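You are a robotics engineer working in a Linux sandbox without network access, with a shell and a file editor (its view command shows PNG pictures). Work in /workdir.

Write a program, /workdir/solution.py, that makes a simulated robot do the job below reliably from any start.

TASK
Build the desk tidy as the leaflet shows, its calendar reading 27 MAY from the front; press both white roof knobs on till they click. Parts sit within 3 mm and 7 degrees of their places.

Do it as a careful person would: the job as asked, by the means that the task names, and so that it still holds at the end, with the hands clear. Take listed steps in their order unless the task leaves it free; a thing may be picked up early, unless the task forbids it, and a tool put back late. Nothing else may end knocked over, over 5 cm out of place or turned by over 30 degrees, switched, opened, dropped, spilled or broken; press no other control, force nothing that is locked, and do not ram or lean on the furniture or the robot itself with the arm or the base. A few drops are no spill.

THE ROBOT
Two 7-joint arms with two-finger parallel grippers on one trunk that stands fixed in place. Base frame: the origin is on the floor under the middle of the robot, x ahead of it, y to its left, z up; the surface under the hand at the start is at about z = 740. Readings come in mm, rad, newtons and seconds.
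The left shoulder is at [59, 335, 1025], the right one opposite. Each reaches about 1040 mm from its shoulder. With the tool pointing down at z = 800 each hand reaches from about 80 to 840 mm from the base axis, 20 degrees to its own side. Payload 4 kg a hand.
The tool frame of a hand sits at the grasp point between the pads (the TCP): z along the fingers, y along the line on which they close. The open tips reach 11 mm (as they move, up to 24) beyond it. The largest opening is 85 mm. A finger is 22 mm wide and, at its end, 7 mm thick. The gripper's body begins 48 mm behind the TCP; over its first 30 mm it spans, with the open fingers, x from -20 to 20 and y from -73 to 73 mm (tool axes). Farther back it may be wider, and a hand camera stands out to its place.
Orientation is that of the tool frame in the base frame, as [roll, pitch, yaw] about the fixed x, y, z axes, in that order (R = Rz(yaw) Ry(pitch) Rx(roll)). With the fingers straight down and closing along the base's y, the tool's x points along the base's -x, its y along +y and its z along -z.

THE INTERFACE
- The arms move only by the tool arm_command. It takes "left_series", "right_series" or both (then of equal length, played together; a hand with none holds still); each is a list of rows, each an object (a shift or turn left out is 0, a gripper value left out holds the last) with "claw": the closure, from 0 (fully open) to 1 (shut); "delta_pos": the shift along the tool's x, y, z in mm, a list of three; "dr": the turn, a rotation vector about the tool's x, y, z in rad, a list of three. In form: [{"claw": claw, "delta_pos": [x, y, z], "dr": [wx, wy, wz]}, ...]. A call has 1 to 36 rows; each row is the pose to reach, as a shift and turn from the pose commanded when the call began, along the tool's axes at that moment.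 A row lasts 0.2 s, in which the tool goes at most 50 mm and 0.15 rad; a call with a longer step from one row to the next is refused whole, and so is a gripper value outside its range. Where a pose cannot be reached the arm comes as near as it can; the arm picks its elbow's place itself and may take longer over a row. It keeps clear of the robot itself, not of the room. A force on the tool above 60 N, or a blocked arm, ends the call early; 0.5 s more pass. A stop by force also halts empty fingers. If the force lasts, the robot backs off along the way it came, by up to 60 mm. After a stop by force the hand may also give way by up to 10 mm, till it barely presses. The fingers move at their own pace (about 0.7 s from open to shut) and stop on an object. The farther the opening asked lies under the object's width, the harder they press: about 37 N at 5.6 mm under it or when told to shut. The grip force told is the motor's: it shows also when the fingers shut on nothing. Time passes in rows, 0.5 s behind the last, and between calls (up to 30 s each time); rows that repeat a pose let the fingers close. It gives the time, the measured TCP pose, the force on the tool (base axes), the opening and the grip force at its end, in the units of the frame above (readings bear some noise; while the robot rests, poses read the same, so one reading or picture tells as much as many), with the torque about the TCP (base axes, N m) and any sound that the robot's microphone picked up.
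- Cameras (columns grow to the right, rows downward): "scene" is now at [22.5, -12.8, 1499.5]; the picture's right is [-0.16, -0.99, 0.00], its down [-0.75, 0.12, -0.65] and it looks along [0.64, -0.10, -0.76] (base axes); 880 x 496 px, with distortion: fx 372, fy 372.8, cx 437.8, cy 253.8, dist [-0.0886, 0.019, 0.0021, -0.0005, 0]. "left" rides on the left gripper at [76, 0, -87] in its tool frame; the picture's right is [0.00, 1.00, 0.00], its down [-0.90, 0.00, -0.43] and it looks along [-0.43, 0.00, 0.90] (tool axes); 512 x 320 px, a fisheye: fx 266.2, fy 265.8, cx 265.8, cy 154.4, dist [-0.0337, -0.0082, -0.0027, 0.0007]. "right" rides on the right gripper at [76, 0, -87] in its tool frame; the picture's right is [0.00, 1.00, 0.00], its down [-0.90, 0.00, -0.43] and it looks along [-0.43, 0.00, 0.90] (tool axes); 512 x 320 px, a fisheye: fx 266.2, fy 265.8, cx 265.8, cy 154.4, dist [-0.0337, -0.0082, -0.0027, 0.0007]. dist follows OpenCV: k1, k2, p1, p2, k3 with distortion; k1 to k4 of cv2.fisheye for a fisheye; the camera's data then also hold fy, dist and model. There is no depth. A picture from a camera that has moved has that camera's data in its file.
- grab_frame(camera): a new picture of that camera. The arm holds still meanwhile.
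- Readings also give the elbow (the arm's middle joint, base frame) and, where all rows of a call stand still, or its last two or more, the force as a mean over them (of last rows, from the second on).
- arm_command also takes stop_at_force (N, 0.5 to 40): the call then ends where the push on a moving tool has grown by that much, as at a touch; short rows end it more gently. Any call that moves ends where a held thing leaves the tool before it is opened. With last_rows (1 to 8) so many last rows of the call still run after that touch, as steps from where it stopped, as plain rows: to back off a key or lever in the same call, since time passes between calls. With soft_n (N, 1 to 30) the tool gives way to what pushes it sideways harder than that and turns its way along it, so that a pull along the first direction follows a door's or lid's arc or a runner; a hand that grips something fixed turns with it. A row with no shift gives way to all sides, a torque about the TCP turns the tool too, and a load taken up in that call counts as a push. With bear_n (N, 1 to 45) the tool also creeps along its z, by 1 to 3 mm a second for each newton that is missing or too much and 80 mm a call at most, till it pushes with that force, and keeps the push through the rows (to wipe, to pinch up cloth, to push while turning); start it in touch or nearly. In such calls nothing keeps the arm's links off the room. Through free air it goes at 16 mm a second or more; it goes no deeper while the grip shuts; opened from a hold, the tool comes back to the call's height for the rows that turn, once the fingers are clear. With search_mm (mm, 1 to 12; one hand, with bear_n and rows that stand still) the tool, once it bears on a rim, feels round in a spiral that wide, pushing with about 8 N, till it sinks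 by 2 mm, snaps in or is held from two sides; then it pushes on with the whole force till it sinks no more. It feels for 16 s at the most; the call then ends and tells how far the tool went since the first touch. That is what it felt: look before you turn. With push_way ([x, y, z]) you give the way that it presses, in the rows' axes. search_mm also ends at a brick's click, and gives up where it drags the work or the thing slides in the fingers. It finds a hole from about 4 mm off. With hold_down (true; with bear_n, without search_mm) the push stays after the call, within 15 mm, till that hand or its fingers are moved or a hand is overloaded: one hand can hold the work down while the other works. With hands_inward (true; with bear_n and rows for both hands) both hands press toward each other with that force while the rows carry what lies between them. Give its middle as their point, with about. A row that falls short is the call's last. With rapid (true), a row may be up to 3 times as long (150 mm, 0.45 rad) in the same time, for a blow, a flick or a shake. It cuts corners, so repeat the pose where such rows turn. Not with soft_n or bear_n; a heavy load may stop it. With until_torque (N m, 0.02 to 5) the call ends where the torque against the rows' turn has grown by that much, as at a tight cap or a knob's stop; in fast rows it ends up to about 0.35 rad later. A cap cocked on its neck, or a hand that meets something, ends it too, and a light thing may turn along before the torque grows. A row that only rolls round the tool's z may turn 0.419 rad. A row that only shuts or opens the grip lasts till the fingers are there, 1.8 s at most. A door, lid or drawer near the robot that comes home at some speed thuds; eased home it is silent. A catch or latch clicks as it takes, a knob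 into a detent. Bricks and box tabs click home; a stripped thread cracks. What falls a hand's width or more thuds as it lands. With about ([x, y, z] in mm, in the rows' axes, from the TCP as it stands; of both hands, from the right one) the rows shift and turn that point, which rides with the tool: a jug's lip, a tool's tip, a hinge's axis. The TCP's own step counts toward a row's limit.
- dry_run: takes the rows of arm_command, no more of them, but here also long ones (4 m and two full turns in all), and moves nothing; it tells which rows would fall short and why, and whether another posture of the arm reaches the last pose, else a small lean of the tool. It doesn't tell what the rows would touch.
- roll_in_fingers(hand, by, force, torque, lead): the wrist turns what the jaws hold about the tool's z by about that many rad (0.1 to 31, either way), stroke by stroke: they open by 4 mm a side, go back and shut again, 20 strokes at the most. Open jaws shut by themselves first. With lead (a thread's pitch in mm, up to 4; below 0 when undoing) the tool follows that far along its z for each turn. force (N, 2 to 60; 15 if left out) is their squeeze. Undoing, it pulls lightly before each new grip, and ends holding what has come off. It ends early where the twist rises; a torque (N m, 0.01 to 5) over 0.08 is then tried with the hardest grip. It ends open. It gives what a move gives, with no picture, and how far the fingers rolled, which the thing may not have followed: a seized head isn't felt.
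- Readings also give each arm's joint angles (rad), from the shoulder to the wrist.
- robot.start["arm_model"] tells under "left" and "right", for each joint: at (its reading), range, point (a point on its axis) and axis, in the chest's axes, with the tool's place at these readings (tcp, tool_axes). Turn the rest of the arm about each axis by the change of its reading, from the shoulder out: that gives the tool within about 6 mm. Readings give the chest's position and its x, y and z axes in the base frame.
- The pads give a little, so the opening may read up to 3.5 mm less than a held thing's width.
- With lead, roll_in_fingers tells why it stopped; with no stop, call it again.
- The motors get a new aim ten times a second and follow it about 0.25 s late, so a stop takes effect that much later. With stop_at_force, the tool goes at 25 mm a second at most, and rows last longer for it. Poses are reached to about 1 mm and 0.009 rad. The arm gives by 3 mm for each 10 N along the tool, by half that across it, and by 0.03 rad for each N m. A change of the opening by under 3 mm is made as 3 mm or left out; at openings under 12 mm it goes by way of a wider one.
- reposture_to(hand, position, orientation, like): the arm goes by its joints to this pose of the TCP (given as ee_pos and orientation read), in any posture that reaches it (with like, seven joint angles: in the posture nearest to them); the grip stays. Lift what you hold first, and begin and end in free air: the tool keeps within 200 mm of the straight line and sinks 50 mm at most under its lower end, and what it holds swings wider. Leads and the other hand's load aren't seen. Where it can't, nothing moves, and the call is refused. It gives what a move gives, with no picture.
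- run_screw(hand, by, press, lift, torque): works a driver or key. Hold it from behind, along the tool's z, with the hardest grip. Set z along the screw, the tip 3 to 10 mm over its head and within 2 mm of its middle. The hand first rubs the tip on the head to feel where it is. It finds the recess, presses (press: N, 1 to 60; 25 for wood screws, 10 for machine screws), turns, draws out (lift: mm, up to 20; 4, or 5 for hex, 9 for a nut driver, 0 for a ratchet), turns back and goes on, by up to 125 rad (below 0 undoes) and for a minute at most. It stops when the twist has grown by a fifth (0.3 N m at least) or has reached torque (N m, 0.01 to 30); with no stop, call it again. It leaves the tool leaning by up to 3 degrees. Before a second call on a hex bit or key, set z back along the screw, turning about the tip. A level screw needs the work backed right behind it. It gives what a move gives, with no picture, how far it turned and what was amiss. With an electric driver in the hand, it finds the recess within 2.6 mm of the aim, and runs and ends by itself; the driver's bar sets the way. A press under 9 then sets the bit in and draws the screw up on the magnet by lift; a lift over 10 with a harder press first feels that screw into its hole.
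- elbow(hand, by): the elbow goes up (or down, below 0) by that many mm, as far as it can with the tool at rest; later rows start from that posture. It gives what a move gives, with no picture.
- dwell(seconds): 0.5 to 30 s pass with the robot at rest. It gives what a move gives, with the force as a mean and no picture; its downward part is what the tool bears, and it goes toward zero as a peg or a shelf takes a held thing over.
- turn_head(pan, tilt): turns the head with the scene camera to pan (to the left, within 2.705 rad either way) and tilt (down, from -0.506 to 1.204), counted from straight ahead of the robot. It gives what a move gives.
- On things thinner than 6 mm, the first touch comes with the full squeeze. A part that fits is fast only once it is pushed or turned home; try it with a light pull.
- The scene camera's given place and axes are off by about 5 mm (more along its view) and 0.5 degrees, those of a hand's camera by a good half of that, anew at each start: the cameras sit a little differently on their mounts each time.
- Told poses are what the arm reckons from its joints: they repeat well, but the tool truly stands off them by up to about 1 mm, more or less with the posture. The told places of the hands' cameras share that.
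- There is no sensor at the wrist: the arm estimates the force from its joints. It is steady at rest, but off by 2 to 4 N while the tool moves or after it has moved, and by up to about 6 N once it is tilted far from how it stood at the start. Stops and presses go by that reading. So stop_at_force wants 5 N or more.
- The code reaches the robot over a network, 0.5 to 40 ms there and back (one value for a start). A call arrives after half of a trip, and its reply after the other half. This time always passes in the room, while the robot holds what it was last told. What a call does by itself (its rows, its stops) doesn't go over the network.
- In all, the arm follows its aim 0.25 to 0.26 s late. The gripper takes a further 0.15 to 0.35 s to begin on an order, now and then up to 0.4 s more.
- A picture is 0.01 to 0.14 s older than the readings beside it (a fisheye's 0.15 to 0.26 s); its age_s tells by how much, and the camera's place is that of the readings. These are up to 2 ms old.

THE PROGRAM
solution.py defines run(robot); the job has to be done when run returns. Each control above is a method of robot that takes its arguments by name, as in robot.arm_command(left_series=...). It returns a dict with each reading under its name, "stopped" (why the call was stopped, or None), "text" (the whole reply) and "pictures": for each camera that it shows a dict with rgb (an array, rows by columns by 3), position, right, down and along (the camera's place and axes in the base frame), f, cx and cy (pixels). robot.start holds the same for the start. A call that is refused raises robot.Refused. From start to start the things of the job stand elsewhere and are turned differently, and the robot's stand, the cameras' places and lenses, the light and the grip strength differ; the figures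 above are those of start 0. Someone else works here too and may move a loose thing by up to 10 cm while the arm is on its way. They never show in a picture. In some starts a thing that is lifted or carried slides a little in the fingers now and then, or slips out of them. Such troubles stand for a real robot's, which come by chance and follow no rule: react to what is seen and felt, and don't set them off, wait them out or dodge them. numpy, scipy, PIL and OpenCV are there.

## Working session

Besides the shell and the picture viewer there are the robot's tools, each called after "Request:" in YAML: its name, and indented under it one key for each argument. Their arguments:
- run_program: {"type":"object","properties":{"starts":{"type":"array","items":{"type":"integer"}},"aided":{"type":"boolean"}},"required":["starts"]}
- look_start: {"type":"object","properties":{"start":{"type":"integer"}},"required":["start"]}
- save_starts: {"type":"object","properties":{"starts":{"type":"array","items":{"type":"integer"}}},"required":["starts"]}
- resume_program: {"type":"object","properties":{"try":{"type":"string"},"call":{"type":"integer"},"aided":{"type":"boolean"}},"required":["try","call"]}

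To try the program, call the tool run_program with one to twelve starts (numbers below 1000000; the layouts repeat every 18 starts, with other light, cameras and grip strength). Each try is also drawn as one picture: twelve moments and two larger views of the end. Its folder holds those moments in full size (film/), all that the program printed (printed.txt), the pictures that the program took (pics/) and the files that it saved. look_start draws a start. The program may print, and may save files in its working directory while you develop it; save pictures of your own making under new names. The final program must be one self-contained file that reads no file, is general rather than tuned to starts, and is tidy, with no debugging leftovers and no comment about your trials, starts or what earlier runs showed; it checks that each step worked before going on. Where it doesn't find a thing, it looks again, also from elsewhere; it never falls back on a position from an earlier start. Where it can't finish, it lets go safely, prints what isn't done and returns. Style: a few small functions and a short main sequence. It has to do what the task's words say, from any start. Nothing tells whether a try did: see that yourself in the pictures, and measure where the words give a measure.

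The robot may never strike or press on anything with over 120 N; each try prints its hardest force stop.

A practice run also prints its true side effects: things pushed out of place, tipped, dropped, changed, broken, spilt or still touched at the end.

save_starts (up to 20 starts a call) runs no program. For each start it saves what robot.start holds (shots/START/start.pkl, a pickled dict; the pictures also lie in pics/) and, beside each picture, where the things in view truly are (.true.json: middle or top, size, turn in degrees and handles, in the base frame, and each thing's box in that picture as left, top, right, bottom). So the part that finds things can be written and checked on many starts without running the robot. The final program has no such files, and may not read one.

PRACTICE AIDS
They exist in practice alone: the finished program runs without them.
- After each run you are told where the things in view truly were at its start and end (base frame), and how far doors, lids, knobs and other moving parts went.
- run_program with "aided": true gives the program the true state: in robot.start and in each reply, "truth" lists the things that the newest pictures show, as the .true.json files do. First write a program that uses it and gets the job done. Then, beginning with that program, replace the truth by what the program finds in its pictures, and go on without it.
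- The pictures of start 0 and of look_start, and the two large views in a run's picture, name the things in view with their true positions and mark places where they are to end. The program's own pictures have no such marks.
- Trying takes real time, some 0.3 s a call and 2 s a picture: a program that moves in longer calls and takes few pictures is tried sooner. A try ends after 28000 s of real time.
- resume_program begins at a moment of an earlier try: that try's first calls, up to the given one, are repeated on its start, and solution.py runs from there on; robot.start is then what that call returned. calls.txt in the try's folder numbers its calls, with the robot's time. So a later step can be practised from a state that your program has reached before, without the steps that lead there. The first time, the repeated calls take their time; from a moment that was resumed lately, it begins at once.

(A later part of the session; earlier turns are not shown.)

```bash
cd /workdir/dev; cat src/20_vision.py src/30_arm.py
```

```text
# ---------------------------------------------------------------- seeing

# Each colour as log(r / g) and log(b / g) off grey, and its least and greatest brightness over the table's.
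COLOURS = {"table": (-0.13, 0.09, 0.3, 9), "blue": (-0.42, 0.38, 0, 9), "green": (-0.34, -0.38, 0, 9),
           "teal": (-0.76, -0.06, 0, 9), "pink": (0.43, 0.15, 0, 9), "purple": (0.25, 0.5, 0, 9),
           "wood": (0.15, -0.29, 0, 9), "cream": (0.08, -0.2, 0, 9), "yellow": (0.18, -0.75, 0, 9),
           "orange": (0.5, -0.55, 0, 9), "white": (0, -0.02, 0, 9), "paper": (0.02, -0.05, 0.55, 9),
           "dark": (-0.02, 0.03, 0, 0.85)}


class Camera(Body):
    """What a camera's views share: the small error of its mount, and how it shows grey and the table."""

    def __init__(self):
        super().__init__(None, np.eye(4))
        self.grey, self.bright = None, None


def picture_pose(picture):
    u, _, vt = np.linalg.svd(np.c_[picture["right"], picture["down"], picture["along"]])
    return pose(picture["position"], u @ vt)


class View:
    """A picture with the camera's pose and lens, and the robot's hands and their loads that stand in it."""

    def __init__(self, picture, told, camera, hands=(), loads=()):
        self.told, self.camera, self.hands, self.loads = told, camera, hands, loads
        self.focal = np.array([picture["f"], picture.get("fy", picture["f"])])
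        self.centre = np.array([picture["cx"], picture["cy"]])
        self.dist = np.asarray(picture.get("dist", np.zeros(5)), float)
        self.fisheye = picture.get("model") == "fisheye"
        self.rgb = cv2.GaussianBlur(picture["rgb"].astype(np.float32), (0, 0), 0.6)
        self.logs, self.maps = np.log(self.rgb + 4), {}
        if camera.grey is None:
            self.balance()

    @property
    def T(self):
        return self.told @ self.camera.T

    @property
    def eye(self):
        return self.T[:3, 3]

    def seen_from(self, frame):
        """The same view with all poses given in another frame, for looking at the hands' loads."""
        view = copy.copy(self)
        view.told, view.loads = inv(frame) @ self.told, ()
        view.hands = [Body(hand.shape, inv(frame) @ hand.T) for hand in self.hands]
        return view

    def lens(self, q):
        """Pixels of points in the camera's own frame."""
        xy, z, k = q[..., :2], q[..., 2:], self.dist
        if self.fisheye:
            r = np.linalg.norm(xy, axis=-1, keepdims=True) + 1e-9
            t = np.minimum(np.arctan2(r, z), 1.4)
            xy = xy / r * t * np.polyval([*k[3::-1], 1], t * t)
        else:
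            xy = np.clip(xy / np.maximum(z, 1e-3), -2, 2)
            r2 = (xy ** 2).sum(-1, keepdims=True)
            xy = xy * (np.polyval([k[4], k[1], k[0], 1], r2) + 2 * xy @ k[[3, 2], None]) + r2 * k[[3, 2]]
        return xy * self.focal + self.centre

    def pixels(self, points):
        return self.lens(put(inv(self.T), points))

    def slope(self, points):
        """Pixels per mm along the base's axes, as (n, 2, 3)."""
        uv = self.pixels(points[..., None, :] + np.r_[AXES, -AXES] / 2)
        return np.swapaxes(uv[..., :3, :] - uv[..., 3:, :], -1, -2)

    def sees(self, points, bodies=()):
        uv = self.pixels(points)
        ok = (uv > 4).all(1) & (uv < np.array(self.rgb.shape[1::-1]) - 5).all(1)
        if self.fisheye:
            ok &= np.linalg.norm(uv - self.centre, axis=1) < 245
        for body in [*self.hands, *self.loads, *bodies]:
            ok[ok] = ~body.hides(points[ok], self.eye)
        return ok

    def sample(self, uv, image=None):
        return cv2.remap(self.rgb if image is None else image, np.ascontiguousarray(uv, np.float32), None,
                         cv2.INTER_LINEAR, borderMode=cv2.BORDER_REPLICATE)

    def balance(self):
        """Learns the camera's colour cast from the bluer half of the table's middle."""
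        spots = np.mgrid[340:700:10, -250:300:10, TABLE_TOP:TABLE_TOP + 1].reshape(3, -1).T
        logs = self.sample(self.pixels(spots[self.sees(spots)])[None], self.logs)[0]
        blue = logs[:, 2] - logs[:, 0]
        table = np.median(logs[blue >= np.percentile(blue, 60)], axis=0)
        self.camera.grey, self.camera.bright = table[[0, 2]] - table[1] - [-0.15, 0.11], table.mean()

    def likeness(self, colour):
        """For each pixel, how well it shows the colour, from 0 to 1."""
        if colour not in self.maps:
            *hue, least, most = COLOURS[colour]
            tint = np.insert(hue + self.camera.grey, 1, 0)
            darkest, top = self.logs[..., [tint.argmin()]], np.log(max(np.percentile(self.rgb, 99.8), 230) + 4)
            top = top if colour in ("wood", "cream") else np.inf
            hue, seen = (logs[..., [0, 2]] - logs[..., [1]] - self.camera.grey
                         for logs in (np.minimum(darkest + tint - tint.min(), top), self.logs))
            size = np.linalg.norm(hue, axis=-1, keepdims=True) + 1e-6
            depth = np.clip((seen * hue).sum(-1, keepdims=True) / size ** 2, 0.7, 1.4)
            like = np.exp(-((seen - depth * hue) ** 2 / (0.085 + 0.1 * size) ** 2).sum(-1))
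            like *= np.clip((top - darkest[..., 0]) / 0.06, 0, 1)
            light = np.exp(self.logs.mean(-1) - self.camera.bright)
            like *= (light > least) & (light < most)
            if colour == "white":
                around = cv2.medianBlur(self.rgb[..., 0].astype(np.uint8), 91 if self.fisheye else 21)
                like *= np.clip((self.logs[..., 0] - np.log(around + 4.0) - 0.03) / 0.12, 0, 1)
            self.maps[colour] = like.astype(np.float32)
        return self.maps[colour]

    def grain(self, blur):
        """Edge strength and direction about each pixel, as a vector at twice the edge's angle."""
        if blur not in self.maps:
            gx, gy = (cv2.Sobel(self.rgb, cv2.CV_32F, i, 1 - i) / 4 for i in (1, 0))
            twice = np.dstack([(gy * gy - gx * gx).sum(-1), -2 * (gx * gy).sum(-1)])
            floor = (10 + 0.1 * self.rgb.mean(-1, keepdims=True)) ** 2
            twice /= np.linalg.norm(twice, axis=-1, keepdims=True) + floor
            self.maps[blur] = cv2.GaussianBlur(twice, (0, 0), blur)
        return self.maps[blur]

    def edge_points(self, body, bodies):
        """The body's edge points that are in sight, in its own frame."""
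        edges = body.shape.outline(put(inv(body.T), self.eye))
        return edges[self.sees(put(body.T, edges[:, :3]), bodies)]

    def face_points(self, body, bodies):
        """The body's surface points that face the camera in plain sight, and their colours."""
        faces, colours = body.shape.faces
        points, normals = put(body.T, faces[:, :3]), faces[:, 3:] @ body.T[:3, :3].T
        ok = ((self.eye - points) * normals).sum(1) > 0.3 * np.linalg.norm(self.eye - points, axis=1)
        ok[ok] = self.sees(points[ok], bodies)
        return points[ok], colours[ok]

    def traces(self, T, edges):
        """Edge points in the base frame, with their slopes and their directions in the picture."""
        points = put(T, edges[:, :3])
        slope = self.slope(points)
        tangent = np.einsum("nij,nj->ni", slope, edges[:, 3:] @ T[:3, :3].T)
        return points, slope, tangent / (np.linalg.norm(tangent, axis=1, keepdims=True) + 1e-9)

    def nearest_edges(self, uv, tangent, reach):
        """Offsets across each edge point to the likeliest picture edge, and their strength (0 to 1)."""
        t = np.arange(-reach - 1.5, reach + 1.6, 0.5)
        line = uv[:, None] + t[:, None] * (tangent[:, ::-1] * [-1, 1])[:, None]
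        profile = sum(self.sample(line + s * tangent[:, None]) for s in (-1.5, -0.5, 0.5, 1.5)) / 4
        step = np.linalg.norm(profile[:, 3:] - profile[:, :-3], axis=2)
        t = t[1:-2] + 0.25
        a, b, c = step[:, :-2], step[:, 1:-1], step[:, 2:]
        floor = 4 + 0.04 * profile.mean((1, 2))[:, None]
        strength = np.where((b > a) & (b >= c) & (b > floor), b / (b + 3 * floor), 0)
        best = (strength * np.exp(-(t[1:-1] / reach) ** 2)).argmax(1)
        a, b, c, strength = (v[np.arange(len(uv)), best] for v in (a, b, c, strength))
        return t[1:-1][best] + 0.25 * (a - c) / np.minimum(a - 2 * b + c, -1e-6), strength


def motion_terms(across, points, T):
    """Pixels per shift and turn of the frame T, along its own axes."""
    g = across @ T[:3, :3]
    return np.c_[g, np.cross(put(inv(T), points), g)]


def fit(views, bodies, free, others=(), reaches=(5, 4, 3, 2, 1.5, 1.5)):
    """Moves bodies and camera mounts till the models' edges lie on those in the pictures.

    free maps each of them to its leeway (three shifts, three turns); others only hide things.
    Returns for each body the share of its edge points in sight that lie on a picture edge.
    """
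    index = {thing: slice(6 * i, 6 * i + 6) for i, thing in enumerate(free)}
    first = {thing: thing.local for thing in free}
    prior = 1 / np.concatenate([np.broadcast_to(s, 6) for s in free.values()]) ** 2
    for k, reach in enumerate(reaches):
        if k % 3 == 0:
            shown = {(v, b): v.edge_points(b, [*bodies, *others]) for v in views for b in bodies}
        A, y, strengths, agree = [np.zeros((0, len(prior)))], [[]], [[]], {b: [[]] for b in bodies}
        for (view, body), edges in shown.items():
            if len(edges):
                points, slope, tangent = view.traces(body.T, edges)
                offset, strength = view.nearest_edges(view.pixels(points), tangent, reach)
                across = np.einsum("ni,nij->nj", tangent[:, ::-1] * [-1, 1], slope)
                rows = np.zeros((len(points), len(prior)))
                for thing in {body, body.parent} & set(free):
                    rows[:, index[thing]] = motion_terms(across, points, thing.T)
                if view.camera in free:
                    rows[:, index[view.camera]] = -motion_terms(across, points, view.T)
                A.append(rows), y.append(offset), strengths.append(strength)
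                agree[body].append((strength > 0) & (np.abs(offset) < 0.8))
        A, y, strengths = np.vstack(A), np.concatenate(y), np.concatenate(strengths)
        drift = np.concatenate([twist(inv(first[thing]) @ thing.local) for thing in free])
        step = np.zeros(len(prior))
        for scale in (reach, reach / 2, reach / 4, reach / 4):
            w = 4 * strengths / (1 + ((y - A @ step) / scale) ** 2) ** 2
            step = np.linalg.solve(A.T * w @ A + np.diag(prior), A.T @ (w * y) - prior * drift)
        for thing, i in index.items():
            thing.local = thing.local @ pose(step[i][:3], step[i][3:])
    return [np.concatenate(agree[b]).sum() / max(len(np.concatenate(agree[b])), 12) for b in bodies]


def match(view, bodies, shifts=np.zeros((1, 3)), others=(), blur=1.0):
    """How well the bodies, shifted by each of the shifts, agree with the picture's colours and edges."""
    def under(points, slope, image):
        return view.sample(view.pixels(points)[:, None] + np.swapaxes(slope @ shifts.T, 1, 2), image)

    hues, lines = [np.zeros((2, len(shifts)))], [np.zeros((4, len(shifts)))]
    for body in bodies:
        points, colours = view.face_points(body, [*bodies, *others])
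        for colour in set(colours):
            some = points[colours == colour][::1 + len(points) // 100]
            hues.append(under(some, view.slope(some), view.likeness(colour)))
        edges = view.edge_points(body, [*bodies, *others])
        if len(edges):
            points, slope, t = view.traces(body.T, edges[::1 + len(edges) // 120])
            twice = np.c_[t[:, 0] ** 2 - t[:, 1] ** 2, 2 * t[:, 0] * t[:, 1]]
            lines.append(np.maximum(np.einsum("nsk,nk->ns", under(points, slope, view.grain(blur)), twice), 0))
    return np.vstack(hues).mean(0) * np.vstack(lines).mean(0)


def search(view, bodies, starts, span, others=()):
    """Slides the first body, with its children, about each start pose; gives (score, pose), best first."""
    root, kept, found = bodies[0], bodies[0].local, []
    size = max(2 * np.linalg.norm(starts[0][:3, 3] - view.eye) / view.focal[0], span / 8)
    n = int(span / size + 0.01)
    shifts = size * np.mgrid[-n:n + 1, -n:n + 1, 0:1].reshape(3, -1).T
    for T in starts:
        root.T = T
        scores = match(view, bodies, shifts, others, blur=1.0 if span < 8 * size else 2.0)
        found.append((scores.max(), pose(shifts[scores.argmax()]) @ T))
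    root.local = kept
    return sorted(found, key=lambda f: -f[0])


def blobs(view, shape, rest, table, known):
    """The likeliest places on the table, by colour, for a shape that stands as in rest at any heading."""
    like = np.max([view.likeness(c) for c in set(shape.colours) - {None}], axis=0)
    for body in known:
        rim = np.array([-1, 1]) * (4 if view.fisheye or body.shape is not LEAFLET else 15)
        for box in body.shape.boxes:
            corners = put(body.T, list(itertools.product(*box.reshape(3, 2) + rim)))
            cv2.fillConvexPoly(like, cv2.convexHull(view.pixels(corners).round().astype(np.int32)), 0)
    cell, corners = 3, put(rest, shape.corners)
    level = corners[:, 2].mean()
    grid = np.moveaxis(np.mgrid[-400:400:cell, -600:600:cell, 0:1][..., 0], 0, -1) + [*table.T[:2, 3], level]
    behind = view.eye + (grid - view.eye) * (view.eye[2] - TABLE_TOP) / (view.eye[2] - level)
    seen = view.sees(grid.reshape(-1, 3)).reshape(grid.shape[:2])
    seen &= (np.abs(put(inv(table.T), behind)[..., :2]) < TABLE.hi[:2] - 12).all(-1)
    flat, best = view.sample(view.pixels(grid), like) * seen, -np.inf
    slant = np.average(grid, (0, 1), flat + 1e-9 * seen + 1e-15) - view.eye
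    for turn in np.arange(0, np.pi, np.pi / 18):
        p = put(spin(Z, turn), corners - corners.mean(0))
        p = (p - p[:, 2:] * np.clip(slant / slant[2], -1.5, 1.5))[:, 1::-1] / cell
        half = int(np.abs(p).max()) + 5
        inner = np.zeros((2 * half + 1, 2 * half + 1))
        cv2.fillConvexPoly(inner, cv2.convexHull((p + half).round().astype(np.int32)), 1)
        rim = cv2.dilate(inner, np.ones((7, 7))) - inner
        best = np.maximum(best, cv2.filter2D(flat, -1, inner / inner.sum() - 0.7 * rim / rim.sum()))
    peaks = np.argwhere((best == cv2.dilate(best, np.ones((13, 13)))) & (best > 0.02))
    return [grid[i, j] for i, j in sorted(peaks, key=lambda p: -best[p[0], p[1]])]


def hue_share(views, body, others):
    """How well the body's faces show their colours in the views, from 0 to 1."""
    found = [np.zeros(2)]
    for view in views:
        points, colours = view.face_points(body, [body, *others])
        found += [view.sample(view.pixels(points[colours == c])[None], view.likeness(c))[0] for c in set(colours)]
    return np.concatenate(found).mean()


def legibility(views, body, prints, others):
    """How well the marks on the body's faces agree with the prints, each (pose of the face, bitmap)."""
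    total = 0.0
    for view, (face, marks) in itertools.product(views, prints):
        T, (h, w) = body.T @ face, marks.shape
        facing = T[:3, 2] @ unit(view.eye - T[:3, 3])
        row, column = np.mgrid[:h, :w]
        points = put(T, np.dstack([column - (w - 1) / 2, (h - 1) / 2 - row, 0 * row]) / 2)
        if facing > 0.3 and view.sees(points[::h - 1, ::w - 1].reshape(-1, 3), others).all():
            ink = -view.sample(view.pixels(points), view.logs).mean(-1)
            total += facing * (cv2.matchTemplate(ink, marks[1:-1, 1:-1], cv2.TM_CCOEFF_NORMED).max() - 0.6)
    return total


# ---------------------------------------------------------------- the arms

UPPER_ARM, FOREARM, HAND = 420.8, 314.3, 309.5
JOINT_LOW = np.array([-2.9, -1.9, -3.0, 0.16, -1.75, -1.95, -2.8])
JOINT_HIGH = np.array([2.9, 1.9, 3.0, 2.42, 1.75, 1.95, 2.8])
OPEN = 85
BACK_OFF = 70
LINKS = [Shape([], blunt=[(-50, 50, -50, 50, -40, length + 40, None)]) for length in (UPPER_ARM, FOREARM)]


class Arm:
    """One arm with its gripper and camera."""

    def __init__(self, robot, name):
        self.robot, self.name = robot, name
        self.side = 1 if name == "left" else -1
        self.signs = np.array([-self.side, 1, self.side, 1, self.side, 1, self.side])
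        self.shoulder = np.array(robot.start["chest position"]) + [60, 330 * self.side, 0]
        self.rest = aimed([210, 410 * self.side, 1050], -Z, -Y)
        self.read(robot.start)
        self.aim, self.held = self.T, None
        self.mount = inv(self.T) @ picture_pose(robot.start["pictures"][name])
        self.camera = Camera()

    def read(self, reply):
        turn = Rotation.from_euler("xyz", reply[self.name + "_orientation"]).as_matrix()
        self.T = pose(reply[self.name + "_ee_pos"], turn)
        self.q = np.array(reply[self.name + "_joint angles"]) * self.signs
        self.width = reply[self.name + "_grip_width"]
        self.force = np.array(reply[self.name + "_contact_force"])
        self.reply = reply

    def posture(self, T):
        """Joint angles with the elbow up for one pose or many; NaN where they would near a limit."""
        d = T[..., :3, 3] - HAND * T[..., :3, 2] - self.shoulder
        span = np.linalg.norm(d, axis=-1)
        bend = np.arccos(np.clip((span ** 2 - UPPER_ARM ** 2 - FOREARM ** 2) / (2 * UPPER_ARM * FOREARM), -1, 1))
        lean = np.arccos(d[..., 2] / span) - np.arctan2(FOREARM * np.sin(bend), UPPER_ARM + FOREARM * np.cos(bend))
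        swing = np.arctan2(d[..., 1], d[..., 0])
        forearm = Rotation.from_euler("ZY", np.c_[swing.ravel(), np.ravel(lean + bend)]).inv().as_matrix()
        M = forearm.reshape(T[..., :3, :3].shape) @ T[..., :3, :3] * [-1, -1, 1]
        s = np.where(M[..., 0, 2] > 0, 1, -1)
        q = np.stack([swing, lean, 0 * s, bend, np.arctan2(s * M[..., 1, 2], s * M[..., 0, 2]),
                      s * np.arccos(np.clip(M[..., 2, 2], -1, 1)), np.arctan2(s * M[..., 2, 1], -s * M[..., 2, 0])], -1)
        ok = ((q > JOINT_LOW) & (q < JOINT_HIGH)).all(-1) & (np.abs(q[..., 5]) > 0.25)
        return np.where(ok[..., None], q, np.nan)

    def chain(self, q):
        """The poses of the upper arm, the forearm and the tool at joint angles q."""
        upper = pose(self.shoulder) @ spin(Z, q[0]) @ spin(Y, q[1]) @ spin(Z, q[2])
        fore = upper @ pose(Z * UPPER_ARM, Y * q[3])
        return upper, fore, fore @ pose(Z * FOREARM, Z * q[4]) @ spin(Y, q[5]) @ pose(Z * HAND, Z * (q[6] + np.pi))

    def strain(self, T):
        """How awkward poses are for this arm; infinite where they are out of reach."""
        bend, roll, pitch, twirl = np.moveaxis(self.posture(T)[..., 3:], -1, 0)
        over = np.stack([0.3 - bend, 0.6 - bend, bend - 2.1, abs(roll) - 0.6, 0.7 - pitch, pitch - 1.7, abs(twirl) - 1.9], -1)
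        return np.nan_to_num(np.maximum(over, 0) @ [20, 4, 3, 1, 2, 4, 1] + 0.1 * abs(twirl), nan=np.inf, posinf=np.inf)

    def detour(self, T):
        """The largest joint turn from here to each pose."""
        return np.nan_to_num(np.abs(self.posture(T) - self.q).max(-1))

    def lifted(self, T, height):
        """The pose raised to a height, and shifted toward the shoulder or away if it must be."""
        inward = unit((self.shoulder - T[:3, 3]) * [1, 1, 0])
        tries = [pose(inward * d + Z * (height - T[2, 3])) @ T for d in (0, 30, -30, 60, -60, 100, 150)]
        return next((U for U in tries if self.strain(U) < np.inf), T)

    def bodies(self, T, width=None):
        """The hand and what it holds, with the tool at T."""
        hand = Body(gripper(round(self.width if width is None else width)), T)
        return [hand, Body(self.held.shape, T @ self.held.local)] if self.held else [hand]

    def limbs(self, q, width=None):
        """The whole arm at joint angles q."""
        *links, tool = self.chain(q)
        return [*map(Body, LINKS, links), *self.bodies(tool, width)]

    def jump(self, T, splits=3):
        """Goes by the joints, through free air; a way that the robot refuses is taken in halves."""
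        q = self.posture(T)
        try:
            self.read(self.robot.reposture_to(hand=self.name, position=T[:3, 3].tolist(),
                                              orientation=Rotation.from_matrix(T[:3, :3]).as_euler("xyz").tolist(),
                                              like=(q * self.signs).tolist()))
        except self.robot.Refused:
            if not splits:
                return self.move(T)
            return self.jump(self.chain((self.q + q) / 2)[2], splits - 1) and self.jump(T, splits - 1)
        self.aim = self.T if self.reply["stopped"] else T
        return not self.reply["stopped"]

    def move(self, *poses, step=30.0, width=None, **options):
        """Goes straight from pose to pose; returns whether the last one was reached without a stop."""
        path = [self.aim]
        for T in poses:
            distance, angle = apart(path[-1], T)
            path += between(path[-1], T, int(max(distance / step, angle / min(0.1, step / 80))) + 1)
        claw = {} if width is None else {"claw": float(np.clip(1 - width / OPEN, 0, 1))}
        for i in range(0, len(path) - 1, 36):
            leg = path[i:i + 37]
            shifts = [twist(inv(self.aim) @ T).tolist() for T in leg[1:]]
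            rows = [{"delta_pos": d[:3], "dr": d[3:], **claw} for d in shifts]
            self.read(self.robot.arm_command(**{self.name + "_series": rows}, **options))
            if self.reply["stopped"]:
                line = [T for A, B in zip(leg, leg[1:]) for T in between(A, B, 20)]
                self.aim = min(line, key=lambda T: np.linalg.norm(T[:3] - self.T[:3]))
                self.aim = self.aim if apart(self.aim, self.T)[0] < 3 else self.T
                return False
            self.aim = leg[-1]
        return True

    def feel(self, *poses, force=10):
        """Goes slowly, and stops at a touch."""
        return self.move(*poses, step=2.5, stop_at_force=force)

    def grip(self, width):
        self.move(self.aim, width=width)
```

```bash
cd /workdir/dev; cat src/40_desk.py src/50_find.py
```

```text
# ---------------------------------------------------------------- the desk: what is where, and moving about

STILL = [0.01] * 3 + [1e-4] * 3
MOUNT = [3, 3, 3, 0.006, 0.006, 0.006]


class Desk:
    """Both arms, and all that is known to stand on the table."""

    def __init__(self, robot):
        self.robot, self.head = robot, Camera()
        self.arms = [Arm(robot, name) for name in HANDS]
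        self.table, self.leaflet, self.mat, self.rack, self.stand, self.base = (
            Body(shape) for shape in (TABLE, LEAFLET, MAT, RACK, STAND, BASE))
        self.walls = Body(WALLS, np.eye(4), self.table)
        self.parts = {part.name: part for part in kit()}

    def other(self, arm):
        return self.arms[arm is self.arms[0]]

    def tidy(self):
        return [self.base, *(part for part in self.parts.values() if part.placed)]

    def things(self, *without):
        """What stands on the table, as far as it has been found."""
        every = [self.leaflet, self.mat, self.rack, self.stand, self.base, *self.parts.values()]
        without = [*without, *(arm.held for arm in self.arms)]
        return [body for body in every if body.local is not None and body not in without]

    def goal(self, part):
        under = self.parts.get(part.on)
        return (under.T @ inv(under.place) if under else self.base.T) @ part.place

    def floor(self, point):
        """The height of the table, or of the mat on it, under a point."""
        on_mat = self.mat.local is not None and MAT.holds(put(inv(self.mat.T), point) * [1, 1, 0] + Z)
        return TABLE_TOP + MAT.hi[2] * on_mat

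    def room(self, bodies, *without, enough=25.0):
        """The least distance from the bodies to anything in the room."""
        fixed = [self.table, self.walls] if self.table.local is not None else []
        return min(body.clearance(self.things(*without) + fixed, enough) for body in bodies)

    def free_space(self, *without):
        """A function that tells how far points on the table are from its edge and from the things on it."""
        cell, corner = 3, self.table.T[:2, 3] - 900
        free = np.zeros((600, 600), np.uint8)
        for body in [self.table, *self.things(*without)]:
            outline = (put(body.T, body.shape.corners)[:, :2] - corner) / cell
            cv2.fillConvexPoly(free, cv2.convexHull(outline.round().astype(np.int32)), int(body is self.table))
        gaps = cell * cv2.distanceTransform(free, cv2.DIST_L2, 5).T
        return lambda points: gaps[tuple(np.moveaxis((points[..., :2] - corner) / cell + 0.5, -1, 0).astype(int))]

    def headroom(self, shape, T, *without, gap=15.0):
        """How far a shape at T has to rise till it can be carried off."""
        for rise in range(150, -1, -3):
            if self.room([Body(shape, raised(T, rise))], *without, enough=gap) < gap:
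                return rise + 3
        return 0

    def lift(self, part):
        """How far a part is to be lifted to be over its neighbours."""
        near = [body for body in self.things(part, self.leaflet) if part.clearance([body], 45) < 45]
        top = max([TABLE_TOP, *(put(body.T, body.shape.corners)[:, 2].max() for body in near)])
        return max(top - put(part.T, part.shape.corners)[:, 2].min() + 15, 35)

    def arm_room(self, arm, q, width=None, enough=25.0):
        """The least room that an arm has at joint angles q; it keeps a wider berth of the other arm."""
        if np.isnan(q).any():
            return -np.inf
        limbs, other = arm.limbs(q, width), self.other(arm)
        if other.aim is not other.rest:
            others = other.limbs(other.q)
            enough = min(limb.clearance(others, enough + 15) for limb in limbs) - 15
        return self.room(limbs[2:], enough=enough)

    def swept_room(self, arm, start, end):
        """The least room along a move by the joints."""
        count = int(np.nan_to_num(np.abs(end - start) @ [25, 25, 10, 20, 12, 12, 6])) + 3
        return min(self.arm_room(arm, q) for q in np.linspace(start, end, count))

    def travel(self, arm, T, width=None):
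        """Takes the hand through free air to T, over whatever is in the way; an idle other arm makes way first."""
        if T is not arm.rest:
            self.make_way(arm)
        if width is not None and abs(arm.width - width) > 3:
            arm.grip(width)
        wanted, best = min(self.arm_room(arm, arm.q), self.arm_room(arm, arm.posture(T)), 22) - 4, (-np.inf, [])
        for back, height in itertools.product((0, 90), (0, 860, 910, 960, 1010, 1070)):
            ends = [pose(unit((arm.shoulder - U[:3, 3]) * [1, 1, 0]) * back * (U is not arm.rest)) @ U for U in (arm.aim, T)]
            route = [arm.lifted(U, max(height, U[2, 3])) for U in ends if back or U[2, 3] < height] + [T]
            joints = [arm.q, *map(arm.posture, route)]
            room = min(self.swept_room(arm, *leg) for leg in zip(joints, joints[1:]))
            best = max(best, (room, route), key=lambda b: b[0])
            if room >= wanted:
                break
        NOTE("travel", arm.name, len(best[1]), best[0], wanted) if best[0] < wanted else None
        if best[0] < min(wanted, 5) or not best[1]:
            raise Mishap(f"the {arm.name} arm has no free way")
        for U in best[1]:
            if not arm.jump(U):
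                raise Mishap(f"the {arm.name} arm was stopped: {arm.reply['stopped']}")

    def park(self, arm):
        if arm.aim is not arm.rest:
            self.travel(arm, arm.rest)
            arm.aim = arm.rest

    def make_way(self, arm):
        if not self.other(arm).held:
            self.park(self.other(arm))

    def viewpoints(self, arm, body, distance, variety=1.0, keep_off=()):
        """Tool poses from which the hand's camera sees a body well, each as unlike those before it as is handy."""
        self.make_way(arm)
        other = self.other(arm)
        choices = np.array(list(itertools.product((1, 1.15, 1.3, 1.5), range(0, 360, 30), (15, 33, 48, 62), range(0, 360, 20))))
        eyes = np.tile(np.eye(4), (len(choices), 1, 1))
        eyes[:, :3, :3] = Rotation.from_euler("ZYZ", choices[:, [3, 2, 1]] - [0, 180, 0], degrees=True).as_matrix()
        eyes[:, :3, 3] = body.middle - eyes[:, :3, 2] * distance * choices[:, :1]
        shown = np.resize(body.exposure(eyes[:72, :3, 3], [*self.things(body), other.bodies(other.T)[0]]), len(eyes))
        tools = eyes @ inv(arm.mount)
        joints = arm.posture(tools)
        costs = (0.5 * arm.strain(tools) + 0.3 * arm.detour(tools) + 2 * (1 + tools[:, 2, 2])
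                 + 4 * choices[:, 0] + abs(choices[:, 2] - 33) / 40 + 8 * (1 - np.minimum(shown, 0.8)) ** 2)
        costs[~(joints[:, 5] > 0.35) | (tools[:, 2, 2] > -0.5) | (shown < 0.1)] = np.inf
        novelty = np.full(len(tools), 1.7)
        while costs.min() < np.inf:
            i = np.argmin(costs - variety * novelty)
            T, costs[i] = tools[i], np.inf
            if arm.bodies(T, OPEN)[0].clearance(keep_off, 35) >= 35 and self.arm_room(arm, joints[i], OPEN, 28) >= 28:
                yield T
                novelty = np.minimum(novelty, Rotation.from_matrix(T[:3, :3].T @ tools[:, :3, :3]).magnitude())

    def stereo(self, arm, baseline=50):
        """Two pictures: one from here and one from a step aside."""
        views = [self.look(arm)]
        steps = [pose(put(spin(Z, a * DEG), X * baseline) + 10 * Z) @ arm.aim for a in range(0, 360, 45)]
        across = [abs((T[:3, 3] - arm.aim[:3, 3]) @ arm.aim[:3, 1]) / baseline for T in steps]
        costs = [arm.strain(T) - self.arm_room(arm, arm.posture(T)) / 2 - 3 * a for T, a in zip(steps, across)]
        if min(costs) < 0:
            arm.move(steps[np.argmin(costs)])
            views.append(self.look(arm))
        return views

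    def look(self, arm):
        """A picture from a hand's camera."""
        arm.read(self.robot.dwell(seconds=0.5))
        self.other(arm).read(arm.reply)
        picture = self.robot.grab_frame(camera=arm.name)["pictures"][arm.name]
        hands = [Body(gripper(round(a.width), 1), a.T) for a in self.arms]
        loads = [Body(a.held.shape, a.held.T) for a in self.arms if a.held]
        return View(picture, arm.T @ arm.mount, arm.camera, hands, loads)


# ---------------------------------------------------------------- finding things

def spot(desk, view, bodies, rests, headings, count=3, span=16, outline=None):
    """Likely poses for a body and its children anywhere on the table, as (score, pose), best first."""
    outline, known, found = outline or bodies[0].shape, desk.things(*bodies), []
    masked = [body for body in known if body is not desk.mat]
    for rest in rests:
        rest = pose(-put(rest, outline.middle) * [1, 1, 0]) @ rest
        places = blobs(view, outline, raised(rest, TABLE_TOP + 3), desk.table, masked)
        for place in places[:count]:
            starts = [pose([*place[:2], desk.floor(place)], Z * a * DEG) @ rest for a in headings]
            found += search(view, bodies, starts, span, known)[:1]
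    return sorted(found, key=lambda f: -f[0])


def polish(desk, view, bodies, T):
    """Sets a body that stands level to the pose near T that suits one view best."""
    root, others = bodies[0], desk.things(*bodies)
    root.T = search(view, bodies, [turned(T, a * DEG) for a in (-4, -2, 0, 2, 4)], 12, others)[0][1]
    pivot = Body(None, pose(root.T[:3, 3]))
    models = [Body(body.shape, inv(pivot.T) @ body.T, pivot) for body in bodies]
    fit([view], models, {pivot: [5, 5, 0.1, 1e-4, 1e-4, 0.05]}, others, (3, 2, 1.5))
    root.T = models[0].T


def overview(desk, pan=-0.05):
    """A picture of the whole table from the head, with the arms out of the way."""
    for arm in desk.arms:
        desk.park(arm)
    desk.robot.turn_head(pan=pan, tilt=0.9)
    picture = desk.robot.grab_frame(camera="scene")["pictures"]["scene"]
    desk.head_turn = picture_pose(picture)[:3, :3]
    return View(picture, picture_pose(picture), desk.head, [arm.bodies(arm.T)[0] for arm in desk.arms])


def find_leaflet(desk, view):
    """Finds the leaflet that leans at the back, in a copy of the view that is rid of the fine print."""
    plain, leaflet, results = copy.copy(view), desk.leaflet, []
    plain.rgb = cv2.morphologyEx(view.rgb, cv2.MORPH_CLOSE, np.ones((13, 13)))
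    plain.logs, plain.maps, others = np.log(plain.rgb + 4), {}, desk.things(leaflet)
    for x, y in itertools.product((160, 200), (-30, 50, 130)):
        starts = [desk.table.T @ pose([x, y, 0], Z * a * DEG) @ spin(Y, 29.5 * DEG) for a in range(-9, 10, 3)]
        leaflet.T = search(plain, [leaflet], starts, 40, others)[0][1]
        share = fit([plain], [leaflet], {leaflet: [8, 8, 0.1, 0.003, 0.01, 0.05]}, others, (6, 4, 2, 1.5))[0]
        results.append((share, leaflet.T))
    leaflet.T = max(results, key=lambda r: r[0])[1]


def find_furniture(desk, view):
    """Finds the table, the mat, the rack, the base, the back wall and the leaflet; tells whether all were seen."""
    table, rack, wall = desk.table, desk.rack, desk.parts["back wall"]
    table.T = search(view, [table], [pose([x, y, TABLE_TOP]) for x in (570, 650, 730) for y in (-80, 0, 80)], 44)[0][1]
    fit([view], [table], {table: [20, 20, 0.1, 1e-4, 1e-4, 0.01], desk.head: [4, 4, 6, 0.008, 0.008, 0.008]})
    racked = [Body(desk.parts[name].shape, T, rack) for name, T in RACKED.items()]
    load = Shape([(-120, 110, -92, 38, 0, 70, colour) for colour in ("teal", "purple", "yellow", "pink")])
    for bodies, height, headings, outline in (([desk.mat], 0, range(-12, 13, 3), None),
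                                              ([rack, *racked], 12, range(-135, -44, 5), load),
                                              ([desk.base], 13, range(0, 180, 4), None),
                                              ([wall, Body(STAND, np.eye(4), wall)], 12, range(-130, -50, 4), None)):
        found = spot(desk, view, bodies, [pose(Z * height)], headings, 2, 30, outline)
        if not found or found[0][0] < 0.03:
            return False
        polish(desk, view, bodies, found[0][1])
        for name, body in zip(RACKED, racked * (bodies[0] is rack)):
            desk.parts[name].T = desk.parts[name].home = body.T
    desk.stand.T = wall.home = wall.T
    find_leaflet(desk, view)
    return True


def headings_for(shape):
    return [0] if shape is KNOB else range(0, 90 if np.ptp(shape.size) == 0 else 360, 10)


def survey(desk):
    """Finds everything roughly with the head's camera."""
    for pan in (-0.05, 0.15, -0.25):
        view = overview(desk, pan)
        if find_furniture(desk, view):
            return find_loose(desk, view)
    raise Trouble("the kit is not in sight")


def find_loose(desk, view):
    """Finds the parts that lie about, plain colours before those that could be mistaken."""
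    loose = [part for part in desk.parts.values() if part.home is None and not part.placed]
    for part in loose:
        part.local = None
    for part in sorted(loose, key=lambda p: (p.shape.colours[-1] not in ("pink", "green", "blue"), -p.shape.size[:2].prod())):
        found = spot(desk, view, [part], part.shape.rests[:1], headings_for(part.shape), 4)
        if found and found[0][0] > 0.02:
            polish(desk, view, [part], found[0][1])


def refine(views, shape, T, pivot, leeway, others=()):
    """Fits a shape to the views from pose T, moving it about a pivot; gives its share of edges, its hue and its pose."""
    pivot = Body(None, pivot)
    model = Body(shape, inv(pivot.T) @ T, pivot)
    leeway = leeway[:3] + [1e-4] * 3 if shape is KNOB else leeway
    fit(views, [model], {pivot: leeway}, others, (6, 5, 4, 3, 2, 2, 1.5, 1.5))
    shares = [fit([view], [model], {pivot: STILL}, others, (1.5,))[0] for view in views]
    return shares, hue_share(views, model, others), model.T


def settle(desk, views, part, guesses):
    """Fits a part to the views from each guess; keeps the best pose if it is a good one."""
    results = [refine(views, part.shape, T, pose(put(T, part.shape.middle)), [5, 5, 5, 0.04, 0.04, 0.1], desk.things(part))
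               for T in guesses]
    NOTE("shares", [np.round(r[0], 2) for r in results])
    results = [(min(shares), hue, T) for shares, hue, T in results]
    share, hue, T = max(results, key=lambda r: r[0] * (r[1] + 0.3), default=(0, 0, None))
    NOTE("settle", part.name, share, hue, len(guesses))
    if share < 0.45 or hue < 0.25:
        return False
    part.parent, part.local = None, T
    return True


def read_prints(desk, views, part):
    """Turns a bar's or a cube's pose to the one that its printed faces show; tells whether they were clear."""
    ways = CUBE_WAYS if np.ptp(part.shape.size) == 0 else BAR_WAYS
    scores = [legibility(views, Body(part.shape, part.T @ S), part.prints, desk.things(part)) for S in ways]
    part.T = part.T @ ways[np.argmax(scores)]
    NOTE("prints", part.name, np.sort(scores)[::-1][:3], part.T[2, :3])
    return max(scores) > np.sort(scores)[-2] + 0.05


def recognise(desk, views, part):
    """Measures a part that is in the views near where it is believed to be."""
    others, T, middle = desk.things(part), part.T, part.shape.middle
    flips = [0, 90, 180, 270] if part.shape in (DRAWER, SHELF) else [0]
    wobble = [0] if part.shape is KNOB else range(-6, 7, 3) if part.racked else range(-18, 19, 6)
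    guesses = sorted((search(views[0], [part], [turned(T, (a + b) * DEG, middle) for b in wobble], 24, others)[0]
                      for a in flips), key=lambda f: -f[0])
    return settle(desk, views, part, [T for _, T in guesses[:3]])


def handiest(desk, point):
    """The arm to look at a point with."""
    return min(desk.arms, key=lambda arm: np.linalg.norm((point - arm.shoulder)[:2]) + 80 * (arm.aim is arm.rest))


def lookouts(desk, near):
    """Ever wider views of the table: about a point, from the head, then all over with the hands."""
    def from_hand(point, count):
        arm = handiest(desk, point)
        for T in itertools.islice(desk.viewpoints(arm, Body(KNOB, pose(point)), 300), count):
            desk.travel(arm, T, OPEN)
            yield desk.look(arm)

    if near is not None:
        yield from from_hand(np.r_[near[:2], TABLE_TOP + 15], 2)
    yield overview(desk)
    for y, x in itertools.product((-450, -230, 0, 230, 450), (-280, -70, 140)):
        yield from from_hand(put(desk.table.T, [x, y, 15]), 1)


def guesses(desk, part):
    """Where a part may be: first where it is believed to be, then whatever looks like it."""
    tried, near = [], None
    if part.local is not None:
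        near = part.middle
        yield part.T
    if part.origin is not None:
        yield part.origin
    for view in lookouts(desk, near):
        part.local = None
        rests = part.shape.rests[:1] if part.prints or "bar" in part.name else part.shape.rests
        for score, T in spot(desk, view, [part], rests, headings_for(part.shape))[:2]:
            NOTE("guess", part.name, score, T[:3, 3])
            if score > 0.06 and sum(np.linalg.norm(T[:3, 3] - p) < 15 for p in tried) < 2:
                tried.append(T[:3, 3])
                yield T


def find(desk, part):
    """Measures where a part lies, looking further afield if need be; gives the arm and the views."""
    for T in guesses(desk, part):
        part.parent, part.local = None, T
        arm, views = handiest(desk, part.middle), []
        for place in itertools.islice(desk.viewpoints(arm, part, 160 + part.shape.size.max() / 2), 3):
            desk.travel(arm, place, OPEN)
            views = desk.stereo(arm) + views
            if not recognise(desk, views, part):
                break
            if not part.prints or read_prints(desk, views, part):
                return views
    raise Trouble(f"the {part.name} is not to be found")


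def measure_tidy(desk, views, camera=None):
    """Fits the base and the parts in it to the views; gives each one's share of edges seen."""
    tidy = desk.tidy()
    free = {desk.base: [4, 4, 0.5, 0.002, 0.002, 0.04], **{part: [0.15] * 3 + [0.003] * 3 for part in tidy[1:]}}
    free.update({camera: MOUNT} if camera else {})
    others = desk.things(*tidy)
    if camera:
        fit(views, tidy, {desk.base: free[desk.base], camera: MOUNT}, others, (10, 8, 6, 5, 4, 3))
    else:
        fit(views, tidy, {desk.base: free[desk.base]}, others, (5, 4, 3))
    shares = fit(views, tidy, free, others, (2, 1.5, 1.5))
    NOTE("tidy", np.round(shares, 2), desk.base.T[:3, 3], heading(desk.base.T) / DEG)
    return shares


def find_tidy(desk, views, camera=None):
    """Like measure_tidy, after a search round the believed pose; the bare base may also lie the other way round."""
    tidy, results = desk.tidy(), []
    T, mount = desk.base.T, views[0].camera.local
    for flip in (0, 180) if len(tidy) == 1 else (0,):
        views[0].camera.local = mount
        starts = [turned(T, (flip + a) * DEG) for a in range(-6, 7, 2)]
        desk.base.T = search(views[0], tidy, starts, 24, desk.things(*tidy))[0][1]
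        results.append((np.mean(measure_tidy(desk, views, camera)), desk.base.T, views[0].camera.local))
    share, desk.base.T, views[0].camera.local = max(results, key=lambda r: r[0])
    return share > 0.5


def calibrate(desk, arm):
    """Measures the base, and how a hand's camera sits on its mount, from several views."""
    for _ in range(3):
        views, places = [], itertools.islice(desk.viewpoints(arm, desk.base, 240, 4), 5)
        for T in sorted(places, key=lambda T: arm.posture(T)[6]):
            desk.travel(arm, T, OPEN)
            views.append(desk.look(arm))
        if len(views) > 2 and find_tidy(desk, views, arm.camera):
            return NOTE("mount", arm.name, len(views), twist(arm.camera.T) / [1, 1, 1, DEG, DEG, DEG])
        arm.camera.local = np.eye(4)
        spot_tidy(desk)
    raise Trouble("the base is not to be found")


def correct_survey(desk, shift):
    """Shifts all that only the head's camera has seen by the error that it made on the base."""
    if np.linalg.norm(shift) < 25:
        desk.head.local = desk.head.local @ pose(shift @ desk.head_turn)
        for body in [desk.table, *desk.things(desk.base)]:
            body.T = pose(shift) @ body.T


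def spot_tidy(desk):
    """Finds the tidy anew, roughly, with the head's camera."""
    view, tidy = overview(desk), desk.tidy()
    starts = [pose([x, y, 0]) @ turned(desk.base.T, a * DEG)
              for x in (-70, 0, 70) for y in (-70, 0, 70) for a in range(-40, 41, 8)]
    polish(desk, view, tidy, search(view, tidy, starts, 36, desk.things(*tidy))[0][1])
```

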